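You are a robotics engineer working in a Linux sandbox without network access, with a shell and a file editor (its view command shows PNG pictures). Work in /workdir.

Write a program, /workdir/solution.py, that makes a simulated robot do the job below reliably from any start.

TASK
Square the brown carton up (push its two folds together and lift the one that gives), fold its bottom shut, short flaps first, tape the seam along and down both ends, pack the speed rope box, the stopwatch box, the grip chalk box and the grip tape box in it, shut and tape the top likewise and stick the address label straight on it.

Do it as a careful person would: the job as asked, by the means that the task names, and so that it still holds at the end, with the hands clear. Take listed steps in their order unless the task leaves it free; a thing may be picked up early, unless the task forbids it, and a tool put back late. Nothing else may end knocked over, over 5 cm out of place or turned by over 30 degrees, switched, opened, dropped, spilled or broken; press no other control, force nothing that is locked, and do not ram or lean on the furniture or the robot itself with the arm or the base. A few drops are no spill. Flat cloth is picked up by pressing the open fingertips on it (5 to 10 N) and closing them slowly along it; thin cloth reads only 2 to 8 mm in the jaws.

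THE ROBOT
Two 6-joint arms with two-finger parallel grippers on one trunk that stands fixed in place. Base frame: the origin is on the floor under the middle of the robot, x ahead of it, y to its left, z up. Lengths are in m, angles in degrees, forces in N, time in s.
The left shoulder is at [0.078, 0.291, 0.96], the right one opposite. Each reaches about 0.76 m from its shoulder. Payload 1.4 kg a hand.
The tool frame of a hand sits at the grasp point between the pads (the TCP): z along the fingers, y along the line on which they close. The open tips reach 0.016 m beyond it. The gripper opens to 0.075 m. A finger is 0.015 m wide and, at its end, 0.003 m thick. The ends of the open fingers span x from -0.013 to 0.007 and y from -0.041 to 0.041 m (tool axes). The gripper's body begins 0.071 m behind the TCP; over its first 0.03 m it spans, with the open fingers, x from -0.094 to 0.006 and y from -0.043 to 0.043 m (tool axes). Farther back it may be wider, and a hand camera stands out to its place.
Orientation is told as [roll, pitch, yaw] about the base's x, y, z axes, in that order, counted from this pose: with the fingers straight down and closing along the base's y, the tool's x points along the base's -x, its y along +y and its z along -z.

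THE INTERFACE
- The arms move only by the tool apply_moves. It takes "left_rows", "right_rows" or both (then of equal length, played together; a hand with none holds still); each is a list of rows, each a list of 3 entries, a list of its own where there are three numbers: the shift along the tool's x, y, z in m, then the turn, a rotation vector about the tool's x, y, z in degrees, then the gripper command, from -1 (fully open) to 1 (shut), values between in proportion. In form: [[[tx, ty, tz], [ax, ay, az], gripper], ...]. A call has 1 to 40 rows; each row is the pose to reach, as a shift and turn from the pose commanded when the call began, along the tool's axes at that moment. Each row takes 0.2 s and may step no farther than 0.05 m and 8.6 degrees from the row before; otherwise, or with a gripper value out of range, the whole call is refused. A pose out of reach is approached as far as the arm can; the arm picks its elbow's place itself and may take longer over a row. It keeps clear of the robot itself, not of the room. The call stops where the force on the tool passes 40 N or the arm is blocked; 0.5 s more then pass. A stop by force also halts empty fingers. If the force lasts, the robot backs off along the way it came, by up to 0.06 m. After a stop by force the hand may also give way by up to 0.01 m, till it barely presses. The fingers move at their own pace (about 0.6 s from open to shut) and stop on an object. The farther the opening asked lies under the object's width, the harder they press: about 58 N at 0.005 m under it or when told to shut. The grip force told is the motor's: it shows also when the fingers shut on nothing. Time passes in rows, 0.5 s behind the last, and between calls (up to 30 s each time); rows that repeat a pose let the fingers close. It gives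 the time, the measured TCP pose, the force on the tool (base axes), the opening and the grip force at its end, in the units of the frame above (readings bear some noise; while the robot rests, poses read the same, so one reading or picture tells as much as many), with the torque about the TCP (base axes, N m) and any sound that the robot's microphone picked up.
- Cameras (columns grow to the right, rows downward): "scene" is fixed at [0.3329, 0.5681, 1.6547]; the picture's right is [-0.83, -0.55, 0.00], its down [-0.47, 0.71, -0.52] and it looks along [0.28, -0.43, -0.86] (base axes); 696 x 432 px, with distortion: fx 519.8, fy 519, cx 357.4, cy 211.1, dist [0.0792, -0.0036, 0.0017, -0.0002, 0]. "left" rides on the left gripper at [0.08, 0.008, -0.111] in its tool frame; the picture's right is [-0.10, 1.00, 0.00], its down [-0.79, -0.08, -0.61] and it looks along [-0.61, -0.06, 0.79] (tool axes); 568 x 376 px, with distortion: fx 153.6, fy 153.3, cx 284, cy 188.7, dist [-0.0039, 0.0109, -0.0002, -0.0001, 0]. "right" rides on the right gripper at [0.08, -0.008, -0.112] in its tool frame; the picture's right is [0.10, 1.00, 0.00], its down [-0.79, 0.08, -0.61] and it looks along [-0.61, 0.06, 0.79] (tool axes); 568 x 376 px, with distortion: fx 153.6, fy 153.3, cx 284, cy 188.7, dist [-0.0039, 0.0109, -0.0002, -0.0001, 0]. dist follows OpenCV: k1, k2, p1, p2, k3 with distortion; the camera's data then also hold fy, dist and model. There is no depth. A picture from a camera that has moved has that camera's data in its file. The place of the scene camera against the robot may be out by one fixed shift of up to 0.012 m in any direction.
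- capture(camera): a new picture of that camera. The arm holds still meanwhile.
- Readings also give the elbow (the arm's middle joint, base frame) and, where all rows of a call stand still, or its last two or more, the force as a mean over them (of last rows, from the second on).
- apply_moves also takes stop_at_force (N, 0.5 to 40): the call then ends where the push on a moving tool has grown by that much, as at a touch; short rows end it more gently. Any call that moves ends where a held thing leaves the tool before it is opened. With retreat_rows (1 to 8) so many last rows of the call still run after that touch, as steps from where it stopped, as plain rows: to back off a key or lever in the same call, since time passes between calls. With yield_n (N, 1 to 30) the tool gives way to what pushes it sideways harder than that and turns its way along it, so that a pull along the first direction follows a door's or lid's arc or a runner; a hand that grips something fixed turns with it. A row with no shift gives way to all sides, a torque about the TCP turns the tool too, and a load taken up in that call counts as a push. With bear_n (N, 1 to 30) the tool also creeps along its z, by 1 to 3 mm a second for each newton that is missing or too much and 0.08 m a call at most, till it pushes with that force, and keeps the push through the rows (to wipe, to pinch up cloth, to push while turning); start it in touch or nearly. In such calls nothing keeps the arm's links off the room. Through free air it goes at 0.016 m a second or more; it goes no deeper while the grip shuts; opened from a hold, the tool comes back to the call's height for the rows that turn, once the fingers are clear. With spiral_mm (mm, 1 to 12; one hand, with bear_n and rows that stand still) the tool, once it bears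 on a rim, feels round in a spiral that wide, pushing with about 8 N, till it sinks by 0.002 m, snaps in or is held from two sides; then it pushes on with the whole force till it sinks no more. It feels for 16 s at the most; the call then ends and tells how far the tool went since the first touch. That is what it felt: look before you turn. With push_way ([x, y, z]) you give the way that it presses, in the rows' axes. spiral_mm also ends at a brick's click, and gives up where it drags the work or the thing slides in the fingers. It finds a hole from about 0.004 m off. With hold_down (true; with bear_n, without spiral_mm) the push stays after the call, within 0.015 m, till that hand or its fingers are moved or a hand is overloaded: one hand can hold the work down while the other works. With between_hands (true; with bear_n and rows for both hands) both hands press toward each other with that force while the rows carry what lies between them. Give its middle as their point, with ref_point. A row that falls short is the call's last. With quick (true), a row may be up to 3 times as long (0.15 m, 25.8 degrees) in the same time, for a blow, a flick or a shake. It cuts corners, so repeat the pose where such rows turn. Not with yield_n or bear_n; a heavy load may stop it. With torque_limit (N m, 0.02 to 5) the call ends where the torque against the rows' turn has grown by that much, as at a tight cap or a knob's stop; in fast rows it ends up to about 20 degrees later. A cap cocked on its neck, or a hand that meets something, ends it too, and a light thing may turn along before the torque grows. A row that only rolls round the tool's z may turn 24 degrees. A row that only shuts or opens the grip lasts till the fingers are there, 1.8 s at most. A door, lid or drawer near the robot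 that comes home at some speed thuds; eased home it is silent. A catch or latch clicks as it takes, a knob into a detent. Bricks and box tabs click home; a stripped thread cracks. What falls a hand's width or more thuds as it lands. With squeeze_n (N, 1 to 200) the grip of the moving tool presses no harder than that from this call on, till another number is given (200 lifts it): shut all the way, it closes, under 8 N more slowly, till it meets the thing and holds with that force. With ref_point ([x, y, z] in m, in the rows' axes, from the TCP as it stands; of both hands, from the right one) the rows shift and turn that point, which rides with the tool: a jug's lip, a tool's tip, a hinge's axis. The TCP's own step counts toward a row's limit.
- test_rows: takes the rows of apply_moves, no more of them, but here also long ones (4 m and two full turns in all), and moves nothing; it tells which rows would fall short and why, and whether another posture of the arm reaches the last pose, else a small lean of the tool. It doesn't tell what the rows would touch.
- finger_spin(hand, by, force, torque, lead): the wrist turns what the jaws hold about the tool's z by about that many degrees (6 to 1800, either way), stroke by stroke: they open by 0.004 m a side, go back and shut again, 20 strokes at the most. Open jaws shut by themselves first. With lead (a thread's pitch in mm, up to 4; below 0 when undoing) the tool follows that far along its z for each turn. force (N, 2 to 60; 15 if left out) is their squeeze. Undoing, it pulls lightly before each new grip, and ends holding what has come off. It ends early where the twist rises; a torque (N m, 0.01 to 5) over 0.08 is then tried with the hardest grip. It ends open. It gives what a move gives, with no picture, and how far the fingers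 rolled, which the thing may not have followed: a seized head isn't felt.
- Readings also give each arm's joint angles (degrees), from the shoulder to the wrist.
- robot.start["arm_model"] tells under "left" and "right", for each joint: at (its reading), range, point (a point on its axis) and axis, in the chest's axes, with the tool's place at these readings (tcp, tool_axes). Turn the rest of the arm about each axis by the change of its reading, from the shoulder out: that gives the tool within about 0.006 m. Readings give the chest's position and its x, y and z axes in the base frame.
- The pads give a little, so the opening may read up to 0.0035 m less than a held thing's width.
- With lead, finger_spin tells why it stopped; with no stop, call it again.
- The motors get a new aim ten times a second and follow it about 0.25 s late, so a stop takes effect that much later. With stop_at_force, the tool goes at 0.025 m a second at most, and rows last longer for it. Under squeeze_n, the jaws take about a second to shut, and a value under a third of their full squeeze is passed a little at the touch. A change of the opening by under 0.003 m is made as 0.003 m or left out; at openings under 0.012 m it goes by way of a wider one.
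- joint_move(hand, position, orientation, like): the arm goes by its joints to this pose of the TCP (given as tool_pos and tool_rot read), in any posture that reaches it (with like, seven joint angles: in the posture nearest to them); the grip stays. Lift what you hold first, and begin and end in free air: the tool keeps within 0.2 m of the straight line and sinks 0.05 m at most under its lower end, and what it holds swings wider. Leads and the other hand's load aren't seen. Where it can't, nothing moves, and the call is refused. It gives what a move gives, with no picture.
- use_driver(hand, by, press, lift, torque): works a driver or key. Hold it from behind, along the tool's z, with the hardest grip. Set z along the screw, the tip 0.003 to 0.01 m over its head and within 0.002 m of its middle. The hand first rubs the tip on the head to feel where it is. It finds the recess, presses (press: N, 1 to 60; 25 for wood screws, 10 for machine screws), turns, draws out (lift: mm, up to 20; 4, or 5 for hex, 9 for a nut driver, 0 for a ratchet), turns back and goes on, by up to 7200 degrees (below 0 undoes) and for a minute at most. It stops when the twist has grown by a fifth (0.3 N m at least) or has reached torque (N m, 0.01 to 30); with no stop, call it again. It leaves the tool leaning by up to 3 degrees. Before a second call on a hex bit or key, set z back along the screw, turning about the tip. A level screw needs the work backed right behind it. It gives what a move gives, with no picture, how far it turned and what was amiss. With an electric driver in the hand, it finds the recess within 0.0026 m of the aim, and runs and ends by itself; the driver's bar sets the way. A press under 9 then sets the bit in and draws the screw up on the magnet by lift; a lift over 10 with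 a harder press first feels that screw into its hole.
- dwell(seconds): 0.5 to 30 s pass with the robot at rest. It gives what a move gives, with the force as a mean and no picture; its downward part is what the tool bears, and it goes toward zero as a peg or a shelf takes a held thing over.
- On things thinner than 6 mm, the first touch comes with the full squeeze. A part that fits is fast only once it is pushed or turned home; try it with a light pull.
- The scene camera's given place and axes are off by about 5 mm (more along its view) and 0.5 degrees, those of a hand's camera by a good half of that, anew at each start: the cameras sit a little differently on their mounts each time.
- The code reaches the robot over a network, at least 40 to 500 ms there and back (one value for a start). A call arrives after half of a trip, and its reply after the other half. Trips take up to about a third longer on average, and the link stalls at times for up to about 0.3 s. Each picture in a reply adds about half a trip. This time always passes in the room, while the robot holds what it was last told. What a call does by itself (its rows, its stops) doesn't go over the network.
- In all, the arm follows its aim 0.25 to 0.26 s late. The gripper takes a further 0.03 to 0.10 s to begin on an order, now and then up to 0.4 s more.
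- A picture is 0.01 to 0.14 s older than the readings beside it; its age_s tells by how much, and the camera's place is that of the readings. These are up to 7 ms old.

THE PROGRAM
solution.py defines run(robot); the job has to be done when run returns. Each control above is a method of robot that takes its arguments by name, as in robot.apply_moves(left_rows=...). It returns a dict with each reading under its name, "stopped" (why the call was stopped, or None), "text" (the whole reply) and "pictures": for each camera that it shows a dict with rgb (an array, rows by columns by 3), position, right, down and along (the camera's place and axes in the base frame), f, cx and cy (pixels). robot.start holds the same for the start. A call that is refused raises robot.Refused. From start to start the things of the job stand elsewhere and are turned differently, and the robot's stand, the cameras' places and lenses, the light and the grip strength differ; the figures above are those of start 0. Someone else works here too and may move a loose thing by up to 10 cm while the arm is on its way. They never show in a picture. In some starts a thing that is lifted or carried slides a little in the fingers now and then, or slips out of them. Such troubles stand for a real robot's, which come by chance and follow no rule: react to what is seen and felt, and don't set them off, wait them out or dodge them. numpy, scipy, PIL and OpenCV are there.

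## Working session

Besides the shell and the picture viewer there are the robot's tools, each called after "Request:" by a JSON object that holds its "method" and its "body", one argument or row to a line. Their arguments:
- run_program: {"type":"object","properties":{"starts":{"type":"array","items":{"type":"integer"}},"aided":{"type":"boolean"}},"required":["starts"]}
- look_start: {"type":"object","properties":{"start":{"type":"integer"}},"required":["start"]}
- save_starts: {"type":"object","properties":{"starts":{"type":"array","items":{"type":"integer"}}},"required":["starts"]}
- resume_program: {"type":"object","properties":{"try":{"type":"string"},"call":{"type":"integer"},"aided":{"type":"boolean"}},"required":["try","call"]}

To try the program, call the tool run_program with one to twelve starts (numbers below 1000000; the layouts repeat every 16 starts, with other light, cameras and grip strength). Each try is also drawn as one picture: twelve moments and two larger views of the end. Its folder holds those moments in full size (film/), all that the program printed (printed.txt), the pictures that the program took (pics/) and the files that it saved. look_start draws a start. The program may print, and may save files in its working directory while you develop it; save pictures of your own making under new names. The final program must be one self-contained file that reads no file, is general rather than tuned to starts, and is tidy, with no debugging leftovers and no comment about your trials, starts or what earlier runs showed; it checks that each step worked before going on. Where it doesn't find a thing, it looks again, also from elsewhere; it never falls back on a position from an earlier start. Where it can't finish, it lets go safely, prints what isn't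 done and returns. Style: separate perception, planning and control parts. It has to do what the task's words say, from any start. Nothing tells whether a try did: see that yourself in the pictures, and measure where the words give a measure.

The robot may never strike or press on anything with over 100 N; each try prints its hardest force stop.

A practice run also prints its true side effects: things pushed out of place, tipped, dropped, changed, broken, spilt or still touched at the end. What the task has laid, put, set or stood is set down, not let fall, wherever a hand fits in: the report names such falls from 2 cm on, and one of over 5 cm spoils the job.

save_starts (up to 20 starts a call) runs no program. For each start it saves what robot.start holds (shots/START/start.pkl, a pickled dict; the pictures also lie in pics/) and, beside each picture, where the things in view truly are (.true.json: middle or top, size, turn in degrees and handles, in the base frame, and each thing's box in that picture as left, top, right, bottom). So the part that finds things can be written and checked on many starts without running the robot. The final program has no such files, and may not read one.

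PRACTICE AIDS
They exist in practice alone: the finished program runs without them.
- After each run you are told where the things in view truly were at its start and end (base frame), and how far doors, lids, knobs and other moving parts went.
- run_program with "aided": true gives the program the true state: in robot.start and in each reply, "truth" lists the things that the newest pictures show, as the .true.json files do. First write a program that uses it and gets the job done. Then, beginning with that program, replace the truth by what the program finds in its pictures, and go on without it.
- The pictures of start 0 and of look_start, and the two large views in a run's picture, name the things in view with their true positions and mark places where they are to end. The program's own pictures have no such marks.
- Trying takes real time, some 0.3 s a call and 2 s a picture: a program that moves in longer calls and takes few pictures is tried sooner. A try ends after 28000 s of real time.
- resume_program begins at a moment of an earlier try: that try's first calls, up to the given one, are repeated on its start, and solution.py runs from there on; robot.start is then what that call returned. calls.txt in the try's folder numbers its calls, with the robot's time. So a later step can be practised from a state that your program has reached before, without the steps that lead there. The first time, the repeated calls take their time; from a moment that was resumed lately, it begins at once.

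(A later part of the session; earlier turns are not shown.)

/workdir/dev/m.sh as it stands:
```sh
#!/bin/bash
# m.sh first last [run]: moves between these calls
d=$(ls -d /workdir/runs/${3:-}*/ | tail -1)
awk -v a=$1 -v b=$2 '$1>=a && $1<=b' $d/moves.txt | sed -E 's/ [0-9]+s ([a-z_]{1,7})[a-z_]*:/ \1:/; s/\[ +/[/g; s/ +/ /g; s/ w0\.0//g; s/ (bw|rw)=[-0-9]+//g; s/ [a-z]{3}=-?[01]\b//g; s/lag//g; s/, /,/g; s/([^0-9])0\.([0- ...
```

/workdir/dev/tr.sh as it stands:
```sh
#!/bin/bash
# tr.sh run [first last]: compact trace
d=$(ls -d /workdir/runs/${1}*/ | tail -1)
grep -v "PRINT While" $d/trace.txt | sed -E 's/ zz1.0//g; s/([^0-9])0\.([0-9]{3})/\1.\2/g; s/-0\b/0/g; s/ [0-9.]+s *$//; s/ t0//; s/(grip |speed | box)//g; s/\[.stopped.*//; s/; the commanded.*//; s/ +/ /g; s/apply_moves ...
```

```bash
cd /workdir/dev; ./tr.sh 112_start48 | head -150
```

```text
0 0s survey
 carton (.474,-.078,.729) y-82 zz0.0 sh3 up[0 0 0 0] ERR 1,-1,0 y0.0 t1 sh0 up[0 0 0 0]
 mat (.531,-.077,.721) y-1 
 tape gun (.558,-.450,.749) y11 ERR 0,1,0 y1.1
 label feeder (.819,-.256,.756) y14 ERR 1,1,0 y0.2
 rope (.682,.251,.738) y157 ERR 0,0,0 y0.5
 chalk (.757,.112,.738) y153 ERR 0,-1,0 y0.4
 tape (.517,.368,.737) y160 ERR 0,0,0 y0.0
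 stopwatch (.446,.210,.734) y63 ERR 0,-1,0 y0.0
 placard (.831,.110,.720) y0 
38 54s square_up
 38 54s make_room (.474,-.078,.729) y-88 zz0.0 sh3 up[0 0 0 0]
 38 54s drag_flat (.474,-.078,.729) y-98 zz0.0 sh3 up[0 0 0 0]
 ~42 carton 2v (.471,-.078,.728) y-82 zz0.0 sh3 up[1 -1 -1 1] sup0.79 ERR -3,0,0 y0.1 t1 sh0 up[1 -1 -1 1]
 ~49 carton 2v (.479,-.085,.729) y-101 zz0.0 sh4 up[2 0 0 2] sup0.77 ERR 0,-1,0 y0.1 sh0 up[nan 0 0 2]
 49 104s break_open
 49 104s take_by_the_folds
 ~53 carton 2v (.478,-.084,.728) y-101 zz0.0 sh3 up[1 0 -1 1] sup0.64 ERR -1,0,0 y0.0 t1 sh-1 up[1 0 -1 1]
 ~72 carton 2v (.481,-.065,.759) y-101 zz0.0 sh27 up[0 -1 -1 0] sup0.66 ERR -1,-1,0 y0.4 sh1 up[0 -1 -1 0]
 72 158s overbend_folds
 72 158s take_by_the_folds
 ~76 carton 2v (.481,-.063,.758) y-101 zz0.0 sh27 up[-1 -1 -1 0] sup0.62 ERR -1,1,-1 y0.4 sh0 up[-1 -1 -1 0]
 ~93 carton 2v (.493,.006,.800) y-100 zz0.0 sh85 up[-2 -2 -1 1] sup0.71 ERR -2,1,0 y0.1 sh0 up[-2 -2 -1 0]
 93 221s stand_on_its_head
 ~106 carton 3v (.432,-.025,.846) y-90 sh79 up[-1 1 -2 -2] sup0.55 ERR 1,0,0 y0.3 t1 sh1 up[-1 1 -2 -2]
106 260s fold_bottom
 106 260s crease_short_flap left
 ~135 carton 3v (.432,-.033,.846) y-89 sh87 up[-3 0 76 -3] sup0.61 ERR 0,2,1 y0.3 t1 sh0 up[-3 0 -1 -2]
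 135 317s crease_short_flap right
 ~147 carton 3v (.433,-.034,.846) y-90 sh88 up[-3 -2 78 -3] sup0.55 ERR 0,0,1 y0.0 t1 sh1 up[-3 -1 1 -3]
 ~167 carton 3v (.433,-.032,.846) y-89 sh88 up[68 -2 77 -1] sup0.59 ERR 0,0,1 y0.4 t1 sh0 up[-1 -1 0 -1]
 167 400s tow (.487,-.065,.846) y-31 sh88 up[68 -2 77 -1]
 167 400s farthest_hold (.487,-.065,.846) y-31 sh88 up[68 -2 77 -1]
 ~176 carton 2v (.483,-.066,.846) y-32 sh88 up[70 -2 76 -1] sup0.64 ERR 0,1,0 y0.0 sh0 up[0 0 0 -2]
 176 424s crease_bottom_flaps
 176 424s crease_long_flap 1
 176 424s turn_long_flap 1 68
 ~192 carton 2v (.487,-.064,.846) y-29 sh88 up[88 33 82 -2] sup0.59 ERR 0,-1,0 y1.2 sh0 up[0 -2 -1 -1]
 192 468s crease_long_flap 3
 192 468s turn_long_flap 3 68
 ~206 carton 2v (.484,-.066,.846) y-29 sh89 up[88 29 87 32] sup0.53 ERR 2,-1,0 y0.5 sh0 up[1 0 0 -1]
 206 508s press_long_flaps
 ~222 carton 2v (.480,-.068,.846) y-26 sh90 up[87 47 86 47] sup0.56 ERR 0,-1,0 y0.6 sh0 up[0 -1 -1 -1]
222 553s tape_bottom
 222 553s tape_seam
 222 553s crease_bottom_flaps
 222 553s lay_gun_ready
 222 553s shift_gun (.461,-.435,.749) y58 lay the tape gun ready
 222 553s take_gun
 ~224 tape gun 1v (.558,-.450,.749) y11 sup0.34 ERR 0,1,0 y1.1
 230 571s put_gun (.461,-.435,.749) y58
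 ~238 tape gun 1v (.461,-.433,.749) y58 sup0.46 ERR 1,-4,0 y0.5
 239 591s hold_flaps_shut
 239 591s press_flaps_together
 ~247 carton 3v (.481,-.067,.846) y-26 sh89 up[90 90 90 90] sup0.63 ERR 2,-1,0 y0.1 sh0 up[0 0 0 0]
 247 609s take_gun
 ~250 tape gun 1v (.462,-.432,.749) y58 sup0.72 ERR 2,-3,0 y0.3
 254 632s run_gun_along
 ~258 cargo tape gun moved [3. 0. 1.] [ 0. -1. 0.] sup0.37 ERR(tool) [ 4. -1. 2.] tilt 91 mine 91
 !! 260 ['heard: rip']
 !! 261 ['heard: rip']
 !! 262 ['heard: rip, rip']
 !! 265 ['heard: rip, rip, rip, rip']
 !! 266 ['heard: rip']
 !! 267 ['heard: rip']
 !! 270 ['heard: snap']
 273 702s put_gun (.462,-.432,.749) y58
 ~282 tape gun 1v (.463,-.432,.749) y58 sup0.75 ERR 2,-2,0 y0.0
 ~287 carton 2v (.480,-.067,.846) y-26 sh89 up[90 90 90 90] sup0.53 ERR 0,0,0 y0.1 sh0 up[0 0 0 -1]
 ~287 judge_tape True
287 738s turn_over
 287 738s slide_by_the_sides (.456,-.070,.846) y0 sh89 up[90 90 90 90]
 287 738s farthest_hold (.456,-.070,.846) y0 sh89 up[90 90 90 90]
 ~297 carton 2v (.455,-.072,.846) y1 sh89 up[90 90 90 90] sup0.66 ERR 0,0,0 y0.6 sh0 up[0 0 0 0]
 297 764s tumble_once
 ~306 carton 2v (.463,-.067,.827) y71 zz0.0 sh91 up[90 90 90 90] sup0.53 ERR 0,3,2 y0.1 t1 sh1 up[nan 0 0 0]
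 306 788s tumble_once
 ~315 carton 2v (.449,-.070,.772) y-180 zz-1.0 sh90 up[90 90 90 90] sup0.66 ERR 0,-1,0 y1.1 sh1 up[nan 0 0 0]
 315 814s spread_long_flaps
 ~331 carton 2v (.449,-.068,.772) y0 sh90 up[-2 -64 1 -63] sup0.69 ERR 0,0,0 y0.3 sh0 up[-2 -1 0 0]
331 846s pack
 331 846s tow (.456,-.177,.772) y0 sh90 up[-2 -64 1 -63]
 331 846s farthest_hold (.456,-.177,.772) y0 sh90 up[-2 -64 1 -63]
 ~345 carton 2v (.451,-.180,.772) y0 sh90 up[-1 -64 -3 -62] sup0.62 ERR 0,-1,0 y0.4 sh0 up[-1 -1 -3 0]
 345 888s take_box rope
 345 888s hand_over rope
 345 888s shift_box rope 8
 345 888s ferry rope (.386,.055,.740) y0
 ~348 rope 1v (.681,.250,.738) y157 sup0.74 ERR 0,0,0 y0.3
 ~360 rope 1v (.385,.052,.740) y180 sup0.60 ERR -1,-2,0 y0.1
 ~364 rope 1v (.387,.053,.740) y0 sup0.59 ERR 1,-1,0 y0.0
 368 946s put_in
 ~372 carton 2v (.451,-.179,.772) y0 sh90 up[-1 -64 -1 -60] sup0.69 ERR 0,1,0 y0.3 sh0 up[-1 -1 0 2]
 ~372 cargo rope moved [-6. 0. -3.] [0. 0. 0.] sup0.35 ERR(tool) [-2. 1. 2.] tilt 1 mine 1
 ~385 carton 2v (.453,-.178,.772) y0 sh90 up[-2 -64 -2 -59] sup0.63 ERR 2,1,0 y0.1 sh0 up[-2 -1 -1 3]
 ~385 judge_inside 
 rope (-.011,.008,-.025) y-1 ERR 2,-2,0 y0.6 (-.013,.009,-.025) y-2
 385 989s shove_rope
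 ~400 carton 2v (.456,-.178,.772) y0 sh90 up[-2 -64 -2 -59] sup0.56 ERR 3,2,0 y0.4 sh0 up[-2 -1 -1 3]
 ~400 judge_inside 
 rope (-.013,.049,-.025) y1 ERR 2,-2,0 y0.9 (-.016,.051,-.025) y0
 400 1037s take_box chalk
 400 1037s hand_over chalk
 400 1037s shift_box chalk 8
 400 1037s ferry chalk (.431,.057,.740) y0
 400 1037s drag_box chalk (.431,.057,.740) y0
 ~402 chalk 1v (.757,.116,.738) y154 sup0.72 ERR 0,3,0 y0.2
 ~406 chalk 1v (.756,.122,.738) y152 sup0.63 ERR 0,2,0 y0.6
 406 1055s ferry chalk (.431,.057,.740) y0
 406 1055s drag_box chalk (.431,.057,.740) y0
 ~408 chalk 1v (.755,.124,.738) y153 sup0.73 ERR 0,4,0 y0.0
 ~412 chalk 1v (.754,.127,.738) y152 sup0.71 ERR 0,5,0 y0.1
 412 1069s ferry chalk (.431,.057,.740) y0
 412 1069s drag_box chalk (.431,.057,.740) y0
 ~414 chalk 1v (.753,.125,.738) y152 sup0.71 ERR 0,3,0 y0.4
 ~418 chalk 1v (.753,.131,.738) y152 sup0.74 ERR 2,4,0 y0.2
 418 1084s ferry chalk (.431,.057,.740) y0
 418 1084s drag_box chalk (.431,.057,.740) y0
 ~420 chalk 1v (.752,.130,.738) y152 sup0.72 ERR 0,3,0 y0.0
 ~424 chalk 1v (.723,.141,.738) y139 sup0.52 ERR 14,-10,-17 y-13.0 TILT 90 WRONGFORM
 424 1098s ferry chalk (.431,.057,.740) y0
 ~427 chalk 1v (.723,.150,.746) y151 sup0.58 ERR 14,-1,-9 y-1.1 TILT 90
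 427 FAILED in ferry: the chalk has been moved
 427 1106s recover
 ~436 carton 2v (.452,-.182,.772) y0 sh90 up[-1 -64 -1 -63] sup0.61 ERR -1,-2,0 y0.6 sh0 up[-1 -1 -1 -1]
 ~441 chalk 2v (.724,.146,.746) y143 sup0.43 ERR 16,-5,-9 y-8.5 TILT 90
 441 1136s ferry chalk (.431,.053,.748) y0
 ~444 chalk 1v (.724,.153,.746) y149 sup0.56 ERR 15,2,-9 y-2.8 TILT 90
 446 FAILED in ferry: the fingers met something
 446 1149s recover
 ~456 carton 2v (.452,-.182,.772) y0 sh90 up[-1 -64 -1 -63] sup0.69 ERR -2,-2,0 y0.5 sh0 up[-1 -1 0 -1]
 ~461 chalk 2v (.728,.149,.746) y149 sup0.37 ERR 22,-3,-9 y-68.5 TILT 90
 461 1184s ferry chalk (.431,.053,.748) y0
 ~464 chalk 1v (.722,.154,.746) y152 sup0.48 ERR 17,2,-9 y-65.7 TILT 90
 468 FAILED in ferry: the fingers met something
 468 1199s recover
 ~478 carton 2v (.452,-.181,.772) y0 sh90 up[-1 -64 -1 -63] sup0.70 ERR -1,-1,0 y0.5 sh0 up[-1 -1 0 -1]
 ~483 chalk 2v (.724,.151,.746) y148 sup0.44 ERR 16,-4,-9 y-3.5 TILT 90
 483 1234s ferry chalk (.431,.054,.748) y0
 ~486 chalk 1v (.724,.157,.746) y154 sup0.51 ERR 16,2,-9 y1.7 TILT 90
 488 FAILED in ferry: the fingers met something
 488 1247s recover
 ~498 carton 2v (.452,-.181,.772) y0 sh90 up[-1 -64 -1 -63] sup0.69 ERR -1,-1,0 y0.5 sh0 up[-1 -1 0 -1]
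 ~503 chalk 2v (.722,.152,.746) y148 sup0.40 ERR 17,-3,-9 y9.3 TILT 90
 503 FAILED in shift_box: could not move the chalk
 503 FAILED in hand_over: could not move the chalk
 503 FAILED in take_box: could not move the chalk
 503 1281s recover
 ~513 carton 2v (.452,-.182,.772) y0 sh90 up[-1 -64 -1 -63] sup0.69 ERR -1,-2,0 y0.5 sh0 up[-1 -1 0 -1]
 513 1301s take_box chalk
```

```bash
cd /workdir/dev; ./m.sh 400 424 112_start48; ./tr.sh 112_start48 | sed -n 150,300p | cut -c1-170
```

```text
401 drag_bo:148 l [-4 -5 -1] F[-1 0 0] | [.46,-.252,.772] y-179 t90 btf=-63 ftf=-62 lw=90
403 drag_bo:150 l [1 1 3] F[3 -1 -6] | [.46,-.252,.772] y-179 t90 btf=-63 ftf=-62 lw=90
404 drag_bo:151 l [-3 -1 -4] F[-1 0 0] | [.46,-.252,.772] y-179 t90 ftf=-62 lw=90
405 drag_bo:152 l [4 -4 8] F[2 -1 -1] | [.46,-.252,.772] y-179 t90 ftf=-62 lw=90
407 drag_bo:148 l [8 6 6] F[-2 1 3] | [.46,-.252,.772] y-179 t90 btf=-63 ftf=-62
409 drag_bo:150 l [4 0 3] F[2 -1 -5] | [.46,-.252,.772] y-179 t90 btf=-63 ftf=-62 lw=90
410 drag_bo:151 l [-4 0 -7] F[0 0 -1] | [.46,-.252,.772] y-179 t90 btf=-63 ftf=-62 lw=90
411 drag_bo:152 l [3 -2 8] F[1 0 0] | [.46,-.252,.772] y-179 t90 btf=-63 ftf=-62 lw=90
413 drag_bo:148 l [8 3 8] F[-2 1 3] | [.46,-.252,.772] y-179 t90 btf=-63 ftf=-62
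415 drag_bo:150 l [3 1 3] F[2 0 -5] | [.46,-.252,.772] y-179 t90 btf=-63 ftf=-62 lw=90
416 drag_bo:151 l [-4 3 -2] F[-5 1 3] | [.46,-.252,.772] y-179 t90 btf=-63 ftf=-62 lw=90
417 drag_bo:152 l [3 -2 7] F[-1 0 1] | [.46,-.252,.772] y-179 t90 btf=-63 ftf=-62 lw=90
419 drag_bo:148 l [6 4 7] F[-1 1 2] | [.46,-.252,.772] y-179 t90 btf=-63 ftf=-62 lw=90
421 drag_bo:150 l [5 -1 3] F[0 0 -3] | [.46,-.252,.772] y-179 t90 btf=-63 ftf=-62 lw=90
422 drag_bo:151 l [-1 3 -2] F[-3 1 2] | [.46,-.252,.772] y-179 t90 btf=-63 ftf=-62
423 drag_bo:152 l [2 -2 7] F[-2 0 2] | [.46,-.252,.772] y-179 t90 btf=-63 ftf=-62
 513 1301s take_box chalk
 513 1301s hand_over chalk
 513 1301s shift_box chalk 8
 513 1301s ferry chalk (.431,.053,.748) y0
 ~516 chalk 1v (.722,.156,.746) y151 sup0.55 ERR 16,1,-9 y12.0 TILT 90
 518 FAILED in ferry: the fingers met something
 518 1317s recover
 ~527 carton 2v (.454,-.180,.772) y0 sh91 up[-1 -64 -2 -63] sup0.63 ERR 0,0,0 y0.6 sh0 up[-1 -1 -1 -1]
 ~532 chalk 2v (.725,.154,.746) y149 sup0.39 ERR 21,-2,-9 y1.8 TILT 90
 532 1349s ferry chalk (.431,.055,.748) y0
 ~535 chalk 1v (.723,.157,.746) y151 sup0.47 ERR 19,1,-9 y3.9 TILT 90
 537 FAILED in ferry: the fingers met something
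 537 1362s recover
 ~547 carton 2v (.452,-.182,.772) y0 sh90 up[-1 -64 -1 -63] sup0.69 ERR -1,-2,0 y0.5 sh0 up[-1 -1 0 -1]
 ~552 chalk 2v (.722,.152,.746) y146 sup0.40 ERR 18,-5,-9 y31.2 TILT 90
 552 1397s ferry chalk (.431,.053,.748) y0
 ~555 chalk 1v (.720,.155,.746) y160 sup0.45 ERR 16,-2,-9 y44.9 TILT 90
 555 FAILED in ferry: the chalk has been moved
 555 1404s recover
 ~567 carton 2v (.452,-.182,.772) y0 sh90 up[-1 -64 -1 -63] sup0.68 ERR -1,-1,0 y0.5 sh0 up[-1 -1 0 -1]
 ~572 chalk 2v (.716,.146,.746) y161 sup0.40 ERR 13,-11,-9 y46.1 TILT 90
 572 1445s ferry chalk (.431,.053,.748) y0
 ~575 chalk 1v NOT FOUND 0.2s true (.704,.157,.755) y115
 ~577 chalk 1v NOT FOUND 0.2s true (.704,.157,.755) y115
 ~579 chalk 1v (.724,.154,.746) y153 sup0.57 ERR 20,-3,-9 y37.7 TILT 90
 582 FAILED in ferry: the fingers met something
 582 1469s recover
 ~590 carton 2v (.452,-.181,.772) y0 sh90 up[-1 -64 -1 -63] sup0.63 ERR -1,-1,0 y0.5 sh0 up[-1 -1 -1 -1]
 ~595 chalk 2v (.723,.157,.746) y148 sup0.40 ERR 23,-3,-9 y59.6 TILT 90
 595 1498s ferry chalk (.431,.054,.748) y0
 ~598 chalk 1v (.725,.143,.746) y123 sup0.43 ERR 24,-16,-9 y34.8 TILT 90
 598 FAILED in ferry: the chalk has been moved
 598 1506s recover
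 ~610 carton 2v (.452,-.181,.772) y0 sh90 up[-1 -64 -1 -63] sup0.69 ERR -1,-1,0 y0.5 sh0 up[-1 -1 0 -1]
 ~615 chalk 2v (.718,.152,.746) y129 sup0.35 ERR 18,-8,-9 y40.8 TILT 90
 615 1546s ferry chalk (.431,.054,.748) y0
 ~619 chalk 1v NOT FOUND 0.2s true (.701,.159,.755) y88
 ~622 chalk 1v (.717,.153,.746) y134 sup0.49 ERR 17,-6,-9 y46.1 TILT 90
 628 FAILED in ferry: the fingers met something
 628 1576s recover
 ~635 carton 2v (.452,-.181,.772) y0 sh90 up[-1 -64 -1 -63] sup0.62 ERR -1,-1,0 y0.6 sh0 up[-1 -1 -1 -1]
 ~640 chalk 2v (.714,.152,.746) y135 sup0.41 ERR 16,-6,-9 y-86.0 TILT 90
 640 1602s ferry chalk (.431,.054,.748) y0
 ~643 chalk 1v NOT FOUND 0.2s true (.698,.158,.755) y-139
 ~647 chalk 1v (.712,.151,.746) y139 sup0.49 ERR 15,-7,-9 y-82.3 TILT 90
 650 FAILED in ferry: the fingers met something
 650 1627s recover
 ~658 carton 2v (.452,-.181,.772) y0 sh91 up[-1 -64 -1 -63] sup0.63 ERR -1,-1,0 y0.5 sh0 up[-1 -1 -1 -1]
 ~663 chalk 2v (.713,.155,.746) y137 sup0.43 ERR 18,-5,-9 y2.2 TILT 90
 663 1657s ferry chalk (.431,.054,.748) y0
 ~667 chalk 1v NOT FOUND 0.2s true (.695,.160,.755) y135
 ~670 chalk 1v (.711,.153,.746) y136 sup0.48 ERR 16,-7,-9 y0.8 TILT 90
 673 FAILED in ferry: the fingers met something
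 673 1682s recover
 ~682 carton 2v (.452,-.182,.772) y0 sh91 up[-1 -64 -1 -64] sup0.63 ERR -1,-1,0 y0.4 sh0 up[-1 -1 -1 -2]
 ~687 chalk 2v (.694,.156,.746) y148 sup0.33 ERR 12,-8,-9 y83.3 TILT 90
 687 FAILED in shift_box: could not move the chalk
 687 FAILED in hand_over: could not move the chalk
 687 FAILED in take_box: could not move the chalk
 687 1713s recover
 ~696 carton 2v (.454,-.181,.772) y0 sh90 up[-1 -63 -1 -62] sup0.71 ERR 1,-1,0 y0.8 sh0 up[-1 0 -1 0]
 696 1729s take_box chalk
 696 1729s hand_over chalk
 696 1729s shift_box chalk 8
 696 1729s ferry chalk (.431,.054,.748) y0
 ~699 chalk 1v NOT FOUND 0.2s true (.682,.163,.755) y65
 ~702 chalk 1v NOT FOUND 0.2s true (.682,.163,.755) y65
 ~704 chalk 1v (.692,.155,.746) y114 sup0.47 ERR 10,-9,-9 y48.8 TILT 90
 704 FAILED in ferry: the chalk has been moved
 704 1750s recover
 ~713 carton 2v (.453,-.179,.772) y0 sh90 up[-1 -64 -1 -62] sup0.68 ERR 0,1,0 y0.9 sh0 up[-1 -1 -1 0]
 713 1767s ferry chalk (.431,.056,.748) y0
 ~715 chalk 1v (.697,.155,.746) y119 sup0.45 ERR 15,-9,-9 y53.9 TILT 90
 720 FAILED in ferry: the fingers met something
 720 1784s recover
 ~732 carton 2v (.453,-.179,.772) y0 sh90 up[0 -64 -1 -62] sup0.68 ERR 0,1,0 y0.9 sh0 up[0 -1 -1 0]
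 ~737 chalk 2v (.696,.160,.746) y147 sup0.33 ERR 11,-6,-9 y36.1 TILT 90
 737 1822s ferry chalk (.431,.056,.748) y0
 ~741 chalk 1v (.721,.165,.746) y158 sup0.52 ERR 36,0,-9 y47.4 TILT 90
 741 FAILED in ferry: the chalk has been moved
 741 1834s recover
 ~752 carton 2v (.452,-.181,.772) y0 sh90 up[-1 -64 -1 -63] sup0.63 ERR -1,-1,0 y0.5 sh0 up[-1 -1 0 -1]
 ~757 chalk 2v (.699,.166,.746) y-166 sup0.46 ERR 14,1,-9 y83.6 TILT 90
 757 1870s ferry chalk (.431,.054,.748) y0
 ~760 chalk 1v (.692,.171,.746) y-158 sup0.47 ERR 7,6,-9 y-88.9 TILT 90
 ~771 chalk 1v (.436,.051,.748) y-179 sup0.49 ERR 7,0,-9 y-83.0 TILT 90
 ~775 chalk 1v (.439,.051,.748) y0 sup0.51 ERR 11,0,-9 y-83.5 TILT 90
 780 1929s put_in
 ~785 carton 2v (.456,-.179,.772) y0 sh90 up[-2 -64 -2 -60] sup0.59 ERR 2,1,0 y0.3 sh0 up[-2 -1 -1 2]
 ~785 cargo chalk moved [-3. 0. -2.] [ 0. 0. 0.] sup0.52 ERR(tool) [-9. 4. 15.] tilt 88 mine 2
 ~799 carton 2v (.455,-.179,.772) y0 sh90 up[-2 -64 -2 -59] sup0.59 ERR 2,2,0 y0.3 sh0 up[-2 -1 -1 3]
 ~799 judge_inside 
 rope (-.014,.049,-.025) y0 ERR 3,-2,0 y0.3 (-.017,.051,-.025) y0
 chalk (-.015,-.009,-.017) y-168 ERR 5,3,8 y-167.3 TILT 5 WRONGFORM (-.020,-.012,-.025) y-1
 799 1973s take_box tape
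 799 1973s hand_over tape
 799 1973s shift_box tape 8
 799 1973s ferry tape (.431,.056,.739) y0
 ~802 tape 1v (.517,.368,.737) y159 sup0.69 ERR 0,1,0 y0.4
 ~813 tape 1v (.432,.052,.739) y-179 sup0.73 ERR 1,-1,0 y0.7
 ~817 tape 1v (.434,.052,.739) y0 sup0.69 ERR 3,-1,0 y0.3
 821 2030s put_in
 ~826 carton 2v (.455,-.180,.772) y0 sh91 up[-2 -64 -2 -59] sup0.62 ERR 2,0,0 y0.1 sh0 up[-2 -1 -1 3]
 ~826 cargo tape moved [-1. 0. -3.] [ 0. -1. 0.] sup0.64 ERR(tool) [-1. 2. 2.] tilt 0 mine 1
 ~840 carton 2v (.456,-.180,.772) y0 sh90 up[-2 -64 -2 -59] sup0.61 ERR 3,0,0 y0.1 sh0 up[-2 -1 -1 3]
 ~840 judge_inside 
 rope (-.013,.049,-.025) y0 ERR 3,-3,0 y0.1 (-.016,.051,-.025) y0
 chalk (-.014,-.016,-.017) y-167 ERR 8,-5,8 y13.7 WRONGFORM (-.022,-.011,-.025) y179
 tape (-.037,-.031,.009) y-89 ERR 2,-2,-1 y0.4 (-.039,-.029,.010) y-90
 840 2075s part_boxes
 ~853 carton 2v (.454,-.180,.772) y0 sh90 up[-2 -64 -2 -59] sup0.60 ERR 1,1,0 y0.0 sh0 up[-2 -1 -1 3]
 ~853 judge_inside 
 rope (-.014,.050,-.025) y0 ERR 2,-2,0 y0.0 (-.016,.051,-.025) y0
 chalk (-.014,-.015,-.017) y-170 ERR 8,-4,8 y10.8 WRONGFORM (-.022,-.011,-.025) y179
 tape (-.037,-.030,.009) y-89 ERR 3,-1,-1 y0.9 (-.039,-.029,.010) y-90
 853 2109s part_boxes
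 ~865 carton 2v (.455,-.180,.772) y0 sh91 up[-2 -64 -2 -59] sup0.62 ERR 2,1,0 y0.1 sh0 up[-2 -1 -1 3]
 ~865 judge_inside 
 rope (-.014,.049,-.025) y0 ERR 2,-2,0 y0.1 (-.016,.051,-.025) y0
 chalk (-.014,-.015,-.017) y-172 ERR 8,-4,8 y8.7 WRONGFORM (-.022,-.011,-.025) y179
 tape (-.037,-.031,.009) y-89 ERR 2,-1,-1 y1.0 (-.039,-.029,.010) y-90
 865 2138s take_box stopwatch
 865 2138s hand_over stopwatch
 865 2138s shift_box stopwatch 8
 865 2138s ferry stopwatch (.431,.055,.736) y0
 ~867 stopwatch 1v (.447,.211,.734) y64 sup0.70 ERR 1,0,0 y0.7
 ~878 stopwatch 1v (.429,.052,.736) y0 sup0.74 ERR 1,0,0 y0.6
 ~881 stopwatch 1v (.429,.050,.736) y-1 sup0.71 ERR 1,-2,0 y0.5
 885 2188s put_in
 ~890 carton 2v (.456,-.180,.772) y0 sh91 up[-2 -64 -2 -59] sup0.62 ERR 3,1,0 y0.2 sh0 up[-2 -1 -1 3]
 ~890 cargo stopwatch moved [-3. 0. 0.] [ 0. 0. 0.] sup0.61 ERR(tool) [-1. 4. 2.] tilt 1 mine 1
 ~904 carton 2v (.455,-.181,.772) y0 sh90 up[-2 -64 -2 -58] sup0.58 ERR 3,0,0 y0.0 sh0 up[-2 -1 -1 4]
 ~904 judge_inside 
 rope (-.014,.047,-.025) y1 ERR 2,-5,0 y0.5 (-.016,.051,-.025) y0
 chalk (-.014,-.018,-.017) y-172 ERR 8,-7,8 y9.3 WRONGFORM (-.022,-.011,-.025) y179
 tape (-.039,-.031,.009) y-91 ERR 0,-2,-1 y-1.0 (-.039,-.029,.010) y-90
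 stopwatch (-.015,-.029,.006) y-92 ERR 6,3,-35 y0.8 (-.021,-.031,.041) y-91
904 2231s fold_top
 904 2231s tow (.502,-.065,.772) y-31 sh90 up[-2 -64 -2 -58] 2
 904 2231s farthest_hold (.502,-.065,.772) y-31 sh90 up[-2 -64 -2 -58]
 ~918 carton 2v (.492,-.072,.772) y-32 sh90 up[-2 -64 1 -61] sup0.49 ERR 0,-1,0 y0.0 sh0 up[-2 -1 0 1]
 918 2273s press_top_short_flaps
 ~952 carton 2v (.482,-.064,.772) y-33 sh90 up[66 -64 48 -63] sup0.57 ERR -1,2,0 y0.3 sh0 up[0 -1 1 -1]
 952 2344s press_top_short_flaps
 ~969 carton 2v (.482,-.065,.772) y-33 sh90 up[69 -63 60 -62] sup0.58 ERR -1,1,0 y0.2 sh0 up[0 -1 0 0]
 969 2387s crease_top_flaps
 969 2387s crease_spread_flap
 969 2387s turn_long_flap 1 60
 ~988 carton 2v (.484,-.069,.772) y-33 sh90 up[89 32 85 -62] sup0.41 ERR 0,-1,0 y0.3 sh-1 up[5 1 -1 -1]
 988 2444s crease_last_flap
 ~1009 carton 2v (.485,-.066,.772) y-31 sh90 up[89 37 84 32] sup0.57 ERR 0,-1,0 y0.7 sh0 up[3 -2 -2 -3]
```

```bash
cd /workdir; sed -n '/^def box_grasp/,$p' dev/src/20_gestures.py; sed -n '/def box_holds/,/def routes/p' dev/src/25_planning.py
```

```text
def box_grasp(box, offset, depth, lean):
    return at_tip(vec(offset, 0, box.size[2] / 2 - depth), from_rpy(0, lean, 0))


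def box_holds(box):
    """Grasps with what they cost and the opening that they need, cheapest first. Skewed ones reach farther."""
    holds = []
    for lean, roll, twist, flip in itertools.product((0, -15, 15, 25, 35, 45, 50), (0, -10, 10, -20, 20), (0, -10, 10, -20, 20), (0, 180)):
        width = box.size[1] / cosd(twist) / cosd(roll)
        opening = width + (0.015 + 0.02 * sind(abs(lean))) * abs(sind(twist)) + 0.012
        height = max(box.size[2] - 0.02, 0.003 + opening / 2 * abs(sind(roll)) + 0.0075 * sind(abs(lean)))
        if opening <= WIDE and height + width / 2 * abs(sind(roll)) <= box.size[2] - 0.006:
            grasp = at_tip(vec(0, 0, height - box.size[2] / 2), rz(twist + flip) @ rx(roll) @ from_rpy(0, -lean, 0))
            holds.append((abs(lean) / 120 + (abs(roll) + abs(twist)) / 50, grasp, min(WIDE, opening + 0.01)))
    return sorted(holds, key=lambda hold: hold[0])


def box_drags(arm, box):
    """The side of a closed fingertip on a box's top, from all sides and with what each way costs."""
    outward = atand(*(box.pose.p - arm.base.p)[1::-1])
    for lean, turn, spin in itertools.product((30, 38, 44, 50), range(-120, 121, 20), (90, -90)):
        out = rz(outward + turn) @ X
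        R = rotation(lean * np.cross(out, Z)) @ from_rpy(0, 0, outward + turn + spin)
        yield lean / 60, box.pose.inverse() @ at_tip(box.pose.at(0, 0, box.size[2] / 2 + 0.002) - 0.008 * out * (not box.on_the_mat()), R)


def label_grasp(incline):
    return at_tip(vec(-0.03, 0, 0), axes((cosd(incline), 0, -sind(incline)), -Y))


class Packing:
    """The rope lies along the carton's left wall; the other boxes stand crosswise beside it, the lowest one last and in the middle.

    What is packed is given by name, in the carton's frame."""

    ORDER = ROPE, CHALK, TAPE, WATCH = "speed rope box", "grip chalk box", "grip tape box", "stopwatch box"
    PLACES = dict(zip(ORDER, ((-0.012, 0.008, 0), (0.037, -0.023, -90), (-0.037, -0.031, -90), (0, -0.033, -90))))
    FLOOR, TIPS = Carton.FLOOR, -0.011

    def __init__(self, carton, packed=None):
        self.frame, self.packed = carton.pose, packed or {}
        self.level = max([0.036] + [box.corners()[:, 2].max() - self.FLOOR for box in self.packed.values()])

    @classmethod
    def grasp(cls, box):
        """Off the box's middle, so that the hand passes between the spread flaps."""
        return box_grasp(box, -0.045, 0.014, 8) if box.name == cls.ROPE else box_grasp(box, cls.PLACES[box.name][1] - cls.TIPS, 0.012, -9)

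    def room_beside_rope(self):
        return self.packed[self.ROPE].corners()[:, 1].min() + (Carton.WIDTH - Carton.BOARD) / 2

    def gap(self):
        """The middle and the width of the room between the two outer boxes."""
        if self.TAPE not in self.packed:
            return 0.0, 0.0
        near, far = self.packed[self.TAPE].corners()[:, 0].max(), self.packed[self.CHALK].corners()[:, 0].min()
        return np.clip((near + far) / 2, -0.02, 0.02), far - near

    def place(self, box, height=0.0, share=1.0, aside=0.0):
        x, y, yaw = self.PLACES[box.name]
        x += self.gap()[0] * (box.name == self.WATCH)
        return self.frame @ Pose((share * x, y + aside, self.FLOOR + box.size[2] / 2 + height), rz(yaw))

    def descent(self, box, grasp):
        """Waypoints from above the flaps to the floor; the last but one is just above the other boxes."""
        aside = 0.017 * (box.name != self.ROPE)
        stages = ((0.18, 0.5, aside), (0.1, 0.7, aside), (self.level + 0.014, 1, aside), (self.level + 0.01, 1, 0), (0.005, 1, 0))
        return [Way(self.place(box, *stage) @ grasp, SHUT, loose=True) for stage in stages]

    def crosswise(self, y, z, lean=-9.0, jaws=None, x=0.0):
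        return Way(self.frame @ at_tip(vec(x, y, self.FLOOR + z), from_rpy(0, lean, -90)), jaws, loose=True)

    def way_out(self, x=0.0):
        """The last waypoint gives the camera a view of all that is inside."""
        return [self.crosswise(self.TIPS, height, x=x) for height in (self.level + 0.03, 0.19)]

    def shove(self):
        """The open fingers' backs push the rope to the wall."""
        rows = ((-0.015, 0.19, -9), (-0.02, 0.08, -9), (-0.03, 0.029, -13), (0, 0.028, -6), (0.036, 0.027, 2), (0, 0.03, -4))
        return [self.crosswise(*row, WIDE, 0.012) for row in rows]

    def parting(self):
        """The shut fingertips above the gap between the outer boxes, and in it."""
        return [self.crosswise(-0.022, height, -12, SHUT, self.gap()[0]) for height in (self.level + 0.014, 0.023)]


def label_place(carton):
    """On the near long flap, with its long side along the seam."""
    return carton.pose @ Pose((0, -0.038, 0.05))


def label_shown(carton):
    """Over its place, with its face toward the left hand."""
    return label_place(carton) @ Pose(0.09 * Z, ry(30) @ rx(-45))


def label_press(place, x=0.025, y=0.0):
    return Way(at_tip(place.at(x, y, 0), axes((0, -sind(50), -cosd(50)), -Z)), SHUT, FREE, loose=True)
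    def box_holds(self, name):
        """The ways to take hold of a box where it lies, best first: score, hand and grasp."""
        box, holds = self.things[name], []
        for cost, grasp, opening in box_holds(box):
            if holds and 1 - cost < holds[0][0] - 0.4:
                break
            for hand in HANDS:
                way = Way(box.pose @ grasp, opening)
                score = self.ease(name, [], [{hand: way}], enough=0.2)
                if score > 0.2:
                    holds = sorted(holds + [(score - cost, hand, Way(grasp, opening))], key=lambda hold: -hold[0])
        return holds

    def drag(self, name, spot):
        """The hand, its touch and the goal for drawing a box toward a spot; None if there is no way."""
        box, mat = self.things[name], self.things["mat"]
        step = [] if box.on_the_mat() else [mat.but(pose=mat.pose + 0.015 * Z)]
        obstacles, balls = Blocks([SIDE_ZONE] + hulls(self.others(name) + step)), thing_balls(box)

        def room(there):
            shift = np.r_[there.pose.p - box.pose.p, 0]
            return min(clearance(balls + t * shift, obstacles) for t in np.linspace(0.1, 1, 10))

        def worth(there, cost, hand, touch):
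            return self.ease(name, [], [{hand: Way(there.pose @ touch, SHUT)}], enough=-1) - cost

        def far(there):
            outreach = min(np.linalg.norm((there.pose.p - arm.base.p)[:2]) for arm in self.arms.values())
            return np.linalg.norm(there.pose.p - spot.pose.p) + 4 * max(0, outreach - 0.58)

        touches = [(cost, hand, touch) for hand, arm in self.arms.items() for cost, touch in box_drags(arm, box)
                   if arm.reaches(box.pose @ touch) > 1]
        touches = sorted(touches, key=lambda touch: -worth(box, *touch))[:12]
        goals = [box.varied(length * cosd(way), length * sind(way), 0) for way in range(0, 360, 15) for length in (0.02, 0.04, 0.07, 0.1)]
        for goal in sorted(goals, key=far):
            if not touches or far(goal) > far(box) - 0.008:
                return None
            if room(goal) > min(0.002, room(box) - 0.001):
                best = max(touches, key=lambda touch: min(worth(box, *touch), worth(goal, *touch)))
                if worth(goal, *best) > min(worth(box, *touches[0]), -0.6) - 0.3 > -2.2:
                    return *best[1:], goal

    def route(self, limb, goal, other, other_at_last):
        """The postures by which an arm gets to its goal, and by how much it keeps more than the wanted clearance.

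        Near its start and its goal, it may be as close to things as it has to be there."""
        obstacles, table, beside, arm = self.obstacles(), self.table(), other.balls(), limb.arm

        def room(angles, beside=beside):
            balls = limb.at(angles).balls()
            return min(clearance(balls, obstacles), clearance(balls, table), apart(balls, beside) + 0.005, (arm.margin(angles) + 3) / 100)

        ends = [(arm.tool(limb.angles).p, room(limb.angles) - 0.004), (arm.tool(goal).p, room(goal, other_at_last.balls()) - 0.004)]

        @functools.cache
        def slack(a, b):
            postures = np.linspace(nodes[a], nodes[b], 2 + int(abs(nodes[a] - nodes[b]).max() / 3))[1:]
            return min(room(q) - min(0.025, *(least + 0.1 * np.linalg.norm(arm.tool(q).p - p) for p, least in ends)) for q in postures)

        nodes, stages = [limb.angles, goal], []
        for postures in (limb.ways_off(), [HOME, PARK, HIGH], limb.at(goal).ways_off()):
            stages.append([()] + [(len(nodes) + k,) for k in range(len(postures))])
            nodes += postures
        paths = sorted(((0, *sum(vias, ()), 1) for vias in itertools.product(*stages)),
                       key=lambda path: sum(abs(nodes[a] - nodes[b]) @ (2, 2, 1.5, 1, 1, 0.5) + 5 for a, b in zip(path, path[1:])))
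        best = None
        for path in paths:
            least = min(slack(a, b) for a, b in zip(path, path[1:]))
            if best is None or least > best[1]:
                best = [nodes[k] for k in path[1:]], least
            if least >= 0:
                break
        return best

    def routes(self, limbs, goals):
```

```bash
cd /workdir/dev; sed -n 1,200p hooks.py
```

```text
"""tracing, checkpoints and truth for real runs. solution.py: from hooks import *; def run(robot): full(robot)"""
import sys,zlib,inspect,traceback; sys.path.insert(0,'/workdir/dev')
from dk import *
from sv import gauge
from scipy.optimize import least_squares
class S: n=0; TR={}; G=Pose(FREE); top=False; depth=0; w=None; aid=False; log=None; looks=0; verbose=False
def say(*a):
    if S.log is None: S.log=open('trace.txt','a')
    print(*a,file=S.log,flush=True)
def note(o):
    for t in o.get('truth',[]): S.TR[t['name'].replace('brown carton','C')]=dict(t,n=S.n)
_call=Hands.call
def call(s,control,**k):
    try: o=_call(s,control,**k)
    except s.robot.Refused as e: S.n+=1; say('   !! REFUSED',S.n,control,e); raise
    S.n+=1; note(o)
    extra=[l for l in o["text"].split("\n") if l and not l.startswith(('left_','right_','chest','clock','taken','stops so far')) and 'joints allow' not in l]
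    if extra or o.get('stopped'): say('   !!',S.n,control,o.get('stopped'),str(extra)[:300])
    if control=='apply_moves':
        f=sys._getframe(1)
        while f and not f.f_code.co_filename.endswith('40_skills.py'): f=f.f_back
        who=f'{f.f_code.co_name}:{f.f_lineno}' if f else '?'
        with open('moves.txt','a') as g:
            print(S.n,f"{s.reading['clock']:.0f}s",who,*[f"{h[0]} lag{np.round(s.lag(h)*1e3).astype(int)} F{np.round(s.exerted(h)).astype(int)} w{s.opening(h)*1e3:.1f}" for h in HANDS if h+'_rows' in k],brief(),file=g)
    return o
Hands.call=call
def fresh(): return {k:t for k,t in S.TR.items() if t['n']==S.n}
def true_gun_in_hand(w):
    t=fresh().get('red tape gun'); c=w and w.cargo.get('right')
    if not t or not c or c.name!='tape gun': return None
    tool=w.hands.pose('right'); P=tool@c.thing.pose; a,b=P.local(S.G.at(t['centre'])),P.local(S.G.at(t['handles'][0])); d=a-b
    return c.thing.but(pose=c.thing.pose@Pose((a[0]+0.002,0,a[2]-0.002),ry(-atand(d[2],d[0]))))
def gun_text():
    g=true_gun_in_hand(S.w)
    if not g: return ''
    d=GUN_TAPING_GRASP@g.pose if abs(g.pose.R[1,1]-GUN_TAPING_GRASP.R[1,1])<1 else GUN_CARRYING_GRASP@g.pose
    return f" gun{np.round((d.at(GUN_TAPING_GRASP.p)-GUN_TAPING_GRASP.p)*1e3).astype(int)} r{rotvec(d.R)[1]:.0f} t{fresh()['red tape gun']['tilt']} "
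def brief():
    T=fresh(); c=T.get('C')
    l=T.get('address label'); l=f"label{l['centre']} y{l['yaw']} t{l['tilt']} " if l and S.top and S.w and ('address label' in S.w.things or 'label' in str(inspect.stack(0)[4:9])) else ''
    return '| '+l+gun_text()+(f"{c['centre']} y{c['yaw']:.0f} t{c['tilt']} " if c else '')+' '.join(f"{''.join(w[0] for w in k.split()[1:])}={t['now']:.0f}" for k,t in sorted(T.items()) if 'now' in t and (('top' in k)==S.top or k=='C left wall'))
WALL={'right':0,'back':1,'left':2,'front':3}
def true_carton(est,T,G,top):
    if top: est=Carton(est.pose@Pose(FREE,ry(180)),180-est.shear)
    fl=[(WALL[k.split()[1]],1 if 'bottom' in k else -1,t) for k,t in T.items() if k.startswith('C ') and k.endswith('flap')]
    if len(fl)<2: return None
    sh=[t['now'] if 'back' not in k else 180-t['now'] for k,t in T.items() if k.startswith('C ') and k.endswith('wall')]
    shear=max(3.4,np.mean(sh)) if sh else est.shear
    def res(x,R0):
        c=Carton(Pose(est.pose.p+x[:3],rotation(x[3:]*500)@R0),shear); r=[]
        for w,e,t in fl:
            h=c.hinge(w); r+=[*(h.at(Z*c.HINGE[w]*(e-1))-G.at(t['pivot'])),*(0.05*(-e*h.R[:,0]-G.R@t['axis']))]
        return r
    best=min(((least_squares(res,np.zeros(6),args=(R0,)),R0) for R0 in (est.pose.R,rx(90)@est.pose.R,ry(90)@est.pose.R)),key=lambda a:a[0].cost); x,R0=best[0].x,best[1]
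    up=[np.nan]*4; lo=[np.nan]*4
    for w,e,t in fl: (up if e>0 else lo)[w]=t['now']
    c=Carton(Pose(est.pose.p+x[:3],rotation(x[3:]*500)@R0),shear,up,lo)
    if top: m=lambda a:[a[2],a[1],a[0],a[3]]; c=Carton(c.pose@Pose(FREE,ry(180)),180-shear,m(lo),m(up))
    return c.but(res=np.sqrt(2*best[0].cost/len(fl)))
def true_thing(name,est,T,G,top):
    if name=='carton': return true_carton(est,T,G,top)
    t=T.get({'tape gun':'red tape gun','label feeder':'address label'}.get(name,name))
    if t is None: return None
    P=G@Pose(t['centre'],rz(t['yaw']))
    if name=='label feeder': P=P@Pose(FREE,rz(90))@Pose((0.044,0,-0.0385))
    if name=='address label': P=P@Pose(FREE,rz(90))
    if name in Box.KINDS or name=='address label':
        if abs(wrap(P.yaw-est.pose.yaw))>90: P=P@Pose(FREE,rz(180))
    if name in Box.KINDS:
        size=Box.KINDS[name][1]; est=est.but(size=size[[0,2,1]] if 60<t['tilt']<120 else size)
    return est.but(pose=P,tilt=t['tilt'])
def tell(t):
    s=f"({t.pose.p[0]:.3f},{t.pose.p[1]:.3f},{t.pose.p[2]:.3f}) y{t.pose.yaw:.0f}"
    if isinstance(t,Carton): s+=f" zz{t.pose.R[2,2]:.1f} sh{t.shear:.0f} up["+' '.join(f'{a:.0f}' for a in t.upper)+']'
    return s
def compare(f,t):
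    if t is None: return 'no truth'
    d=(f.pose.p-t.pose.p)*1e3; r=rotvec(f.pose.R@t.pose.R.T); s=f"ERR {d[0]:.0f},{d[1]:.0f},{d[2]:.0f} y{r[2]:.1f} t{np.hypot(*r[:2]):.0f}"
    if isinstance(f,Carton): s+=f" sh{f.shear-t.shear:.0f} up["+' '.join(f'{a-b:.0f}' for a,b in zip(f.upper,t.upper))+']'
    elif t.tilt: s+=f' TILT {t.tilt}'
    if isinstance(f,Box) and f.size[1]!=t.size[1]: s+=' WRONGFORM'
    return s
def dump(kind,*a):
    os.makedirs('looks',exist_ok=True)
    def strip(o):
        if isinstance(o,View): o=copy.copy(o); o.cache={}
        return [strip(x) for x in o] if type(o) is list else o
    open(f'looks/{S.n:04}_{kind}.pkl','wb').write(zlib.compress(pickle.dumps(([strip(x) for x in a],fresh_all(),S.G,S.top)),1))
def fresh_all(): return {k:t for k,t in S.TR.items() if t['n']>=S.moved}
S.moved=0
_send=Hands.send
def send(s,*a):
    try: return _send(s,*a)
    finally:
        if any(s.push[h].any() for h in HANDS) or S.w and (S.w.cargo or S.w.pinching): S.moved=S.n
Hands.send=send
def load(f): return pickle.loads(zlib.decompress(open(f,'rb').read()))
_identify=Worker.identify
def identify(w,name,guesses,views,*a):
    t0=time.process_time(); f=_identify(w,name,guesses,views,*a); dump('id',name,list(guesses),views,*a)
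    T=fresh_all(); t=true_thing(name,f or guesses[0],T,S.G,S.top)
    say(' '*S.depth+f"  ~{S.n} {name} {len(views)}v",'NOT FOUND' if f is None else f"{tell(f)} sup{f.support:.2f} {compare(f,t)}",f'{time.process_time()-t0:.1f}s','' if f or not t else 'true '+tell(t))
    if S.aid and t is not None:
        g=f or guesses[0]
        if name=='carton': t=t.but(upper=tuple(b if np.isnan(a) else min(a,90) for a,b in zip(t.upper,g.upper)),lower=g.lower,pose=g.put(*t.pose.p[:2],g.pose.yaw-rotvec(g.pose.R@t.pose.R.T)[2]).pose)
        return t
    return f
Worker.identify=identify
_cargo=Worker.check_cargo
def check_cargo(w,hand,views):
    c=w.cargo[hand]; tool=w.hands.pose(hand); before=c.thing; dump('cargo',c.name,c.thing,tool,views,w.in_sight(c.name))
    try:
        g=_cargo(w,hand,views); t=S.aid and true_gun_in_hand(w)
        if t: say('      true gun vs fit',np.round(c.thing.pose.local(t.pose.p)*1e3),np.round(rotvec(c.thing.pose.R.T@t.pose.R))); c.thing=t; g=c.grasp
        return g
    finally:
        t=fresh_all().get({'tape gun':'red tape gun'}.get(c.name,c.name)); d=c.thing.pose.p-before.pose.p
        say(' '*S.depth+f"  ~{S.n} cargo {c.name} moved {np.round(d*1e3)} {np.round(rotvec(c.thing.pose.R@before.pose.R.T))} sup{getattr(c.thing,'support',0):.2f}",
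            '' if not t else f"ERR(tool) {np.round((c.thing.pose.p-tool.local(S.G.at(t['centre'])))*1e3)} tilt {t['tilt']} mine {math.degrees(math.acos(np.clip((tool@c.thing.pose).R[2,2],-1,1))):.0f}")
Worker.check_cargo=check_cargo
for _n in ('judge_tape','judge_inside'):
    def _w(f,n):
        def g(w,*a):
            dump(n,*a); r=f(w,*a); say(' '*S.depth+f'  ~{S.n} {n}','' if type(r) is dict else r); return r
        return g
    if hasattr(Worker,_n): setattr(Worker,_n,_w(getattr(Worker,_n),_n))
_inside=Worker.judge_inside
def true_contents(carton,packed,T,G,top):
    c=true_carton(carton,T,G,top); c=carton if c is None else c; out={}
    for n,b in packed.items():
        t=true_thing(n,b.but(pose=c.pose@b.pose),T,G,top); out[n]=t and t.but(pose=c.pose.inverse()@t.pose)
    return out
def judge_inside(w,carton,view,packed):
    r=_inside(w,carton,view,packed); t=true_contents(carton,packed,fresh_all(),S.G,S.top)
    for n in r: say(' '*S.depth+'     ',n,tell(r[n]),t[n] and compare(r[n],t[n]),t[n] and tell(t[n]))
    return {n:t[n].but(filled=1) if t[n] else r[n] for n in r} if S.aid else r
Worker.judge_inside=judge_inside
_stock=Worker.stock
def stock(w,views):
    dump('stock',views,w.hands.arms); _stock(w,views)
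    pickle.dump(w.lens,open('lens.pkl','wb')); W=w.things
    if 'C' in S.TR:
        o=things(S.TR); o['tape gun']=o.get('gun'); o['label feeder']=o.get('feeder'); N_=[n for n in ['carton','tape gun',*Box.KINDS] if W.get(n) and o.get(n)]
        S.G=gauge([W[n] for n in N_],[o[n] for n in N_])
        for n,f in W.items(): say('   ',n,f and tell(f),compare(f,true_thing(n,f,S.TR,S.G,False)) if f and o.get(n) else '')
Worker.stock=stock
def checkpoint(w,name):
    H=w.hands; keep=H.robot,H.reading,w.lens; H.robot=None; H.reading={k:v for k,v in H.reading.items() if k not in('pictures','truth')}; w.lens=None
    with open('states.pkl','ab') as f: pickle.dump((S.n,name,pickle.dumps((w,S.TR,S.G,S.top,S.moved))),f)
    H.robot,H.reading,w.lens=keep
def traced(f,name):
    @functools.wraps(f)
    def g(w,*a,**k):
        checkpoint(w,name); say(' '*S.depth+f"{S.n} {w.hands.reading['clock']:.0f}s {name}",*[x if isinstance(x,(str,int)) else tell(x) for x in a if isinstance(x,(str,int,Thing))]); S.depth+=1
        try: return f(w,*a,**k)
        except Failed as e: say(' '*S.depth+f'{S.n} FAILED in {name}: {e}'); raise
        finally: S.depth-=1
    return g
QUIET={'tow_upright','spring_back','holding_force','mat_front','mat_right','glide_poses','box_at','look_at_flaps','sealing_place','tumbling_place','take_by_the_sides','leave_the_sides','bring'}
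for n,f in list(sol.__dict__.items()):
    if inspect.isfunction(f) and f.__code__.co_filename.endswith('40_skills.py') and f.__code__.co_varnames[:1]==('worker',) and n not in QUIET and not n.endswith('_needs'):
        sol.__dict__[n]=globals()[n]=traced(f,n)
for n in ('recover','finish','survey'): setattr(Worker,n,traced(getattr(Worker,n),n))
sol.STEPS=tuple((a,getattr(sol,f.__name__,None) or getattr(Worker,f.__name__)) for a,f in sol.STEPS)
_turned=sol.turn_over
def _print(*a): say('   PRINT',*a)
sol.print=lambda *a:(print(*a),_print(*a))
_to=sol.turned_over
def _turned_over(c):
    if sys._getframe(1).f_code.co_name=='turn_over': S.top=True
    return _to(c)
sol.turned_over=_turned_over
def restore(run,n,name=None):
    d=sorted(glob.glob(f'/workdir/runs/{run}*'))[-1]; f=open(d+'/states.pkl','rb')
    while True:
        k,nm,b=pickle.load(f)
        if k==n and name in(None,nm): break
    w,S.TR,S.G,S.top,S.moved=pickle.loads(b); S.n=n; S.w=w; w.lens=pickle.load(open(d+'/lens.pkl','rb'))
    return w
def resume(robot,run,n,name=None):
    w=restore(run,n,name); H=w.hands; H.__dict__.setdefault('calm_at',dict.fromkeys(HANDS,0)); H.robot=robot; pickle.dump(w.lens,open('lens.pkl','wb'))
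    if 'left_tool_pos' in robot.start:
        gap=max(H.read_pose(h).gap(Pose(robot.start[h+'_tool_pos'],from_rpy(*robot.start[h+'_tool_rot'])))[0] for h in HANDS)
        assert gap<0.004,f'wrong call {gap}'
    return w
def steps(w,first=0,last=99,before=None):
    try:
        if before: before()
        for what,step in sol.STEPS[first:last]: step(w)
        print('DONE')
    except (Failed,w.hands.robot.Refused) as e: sol.print('STOPPED',e); return
    except Exception: say(traceback.format_exc()); raise
    if last>=len(sol.STEPS): w.finish()
    else: checkpoint(w,'end'); say(S.n,'end')
def begin(robot):
    note(robot.start); S.w=Worker(robot); return S.w
def full(robot,last=99): steps(begin(robot),0,last)
def unmask(views):
    """dumps up to run 103 bear a mask that was too large"""
    for v in views:
```

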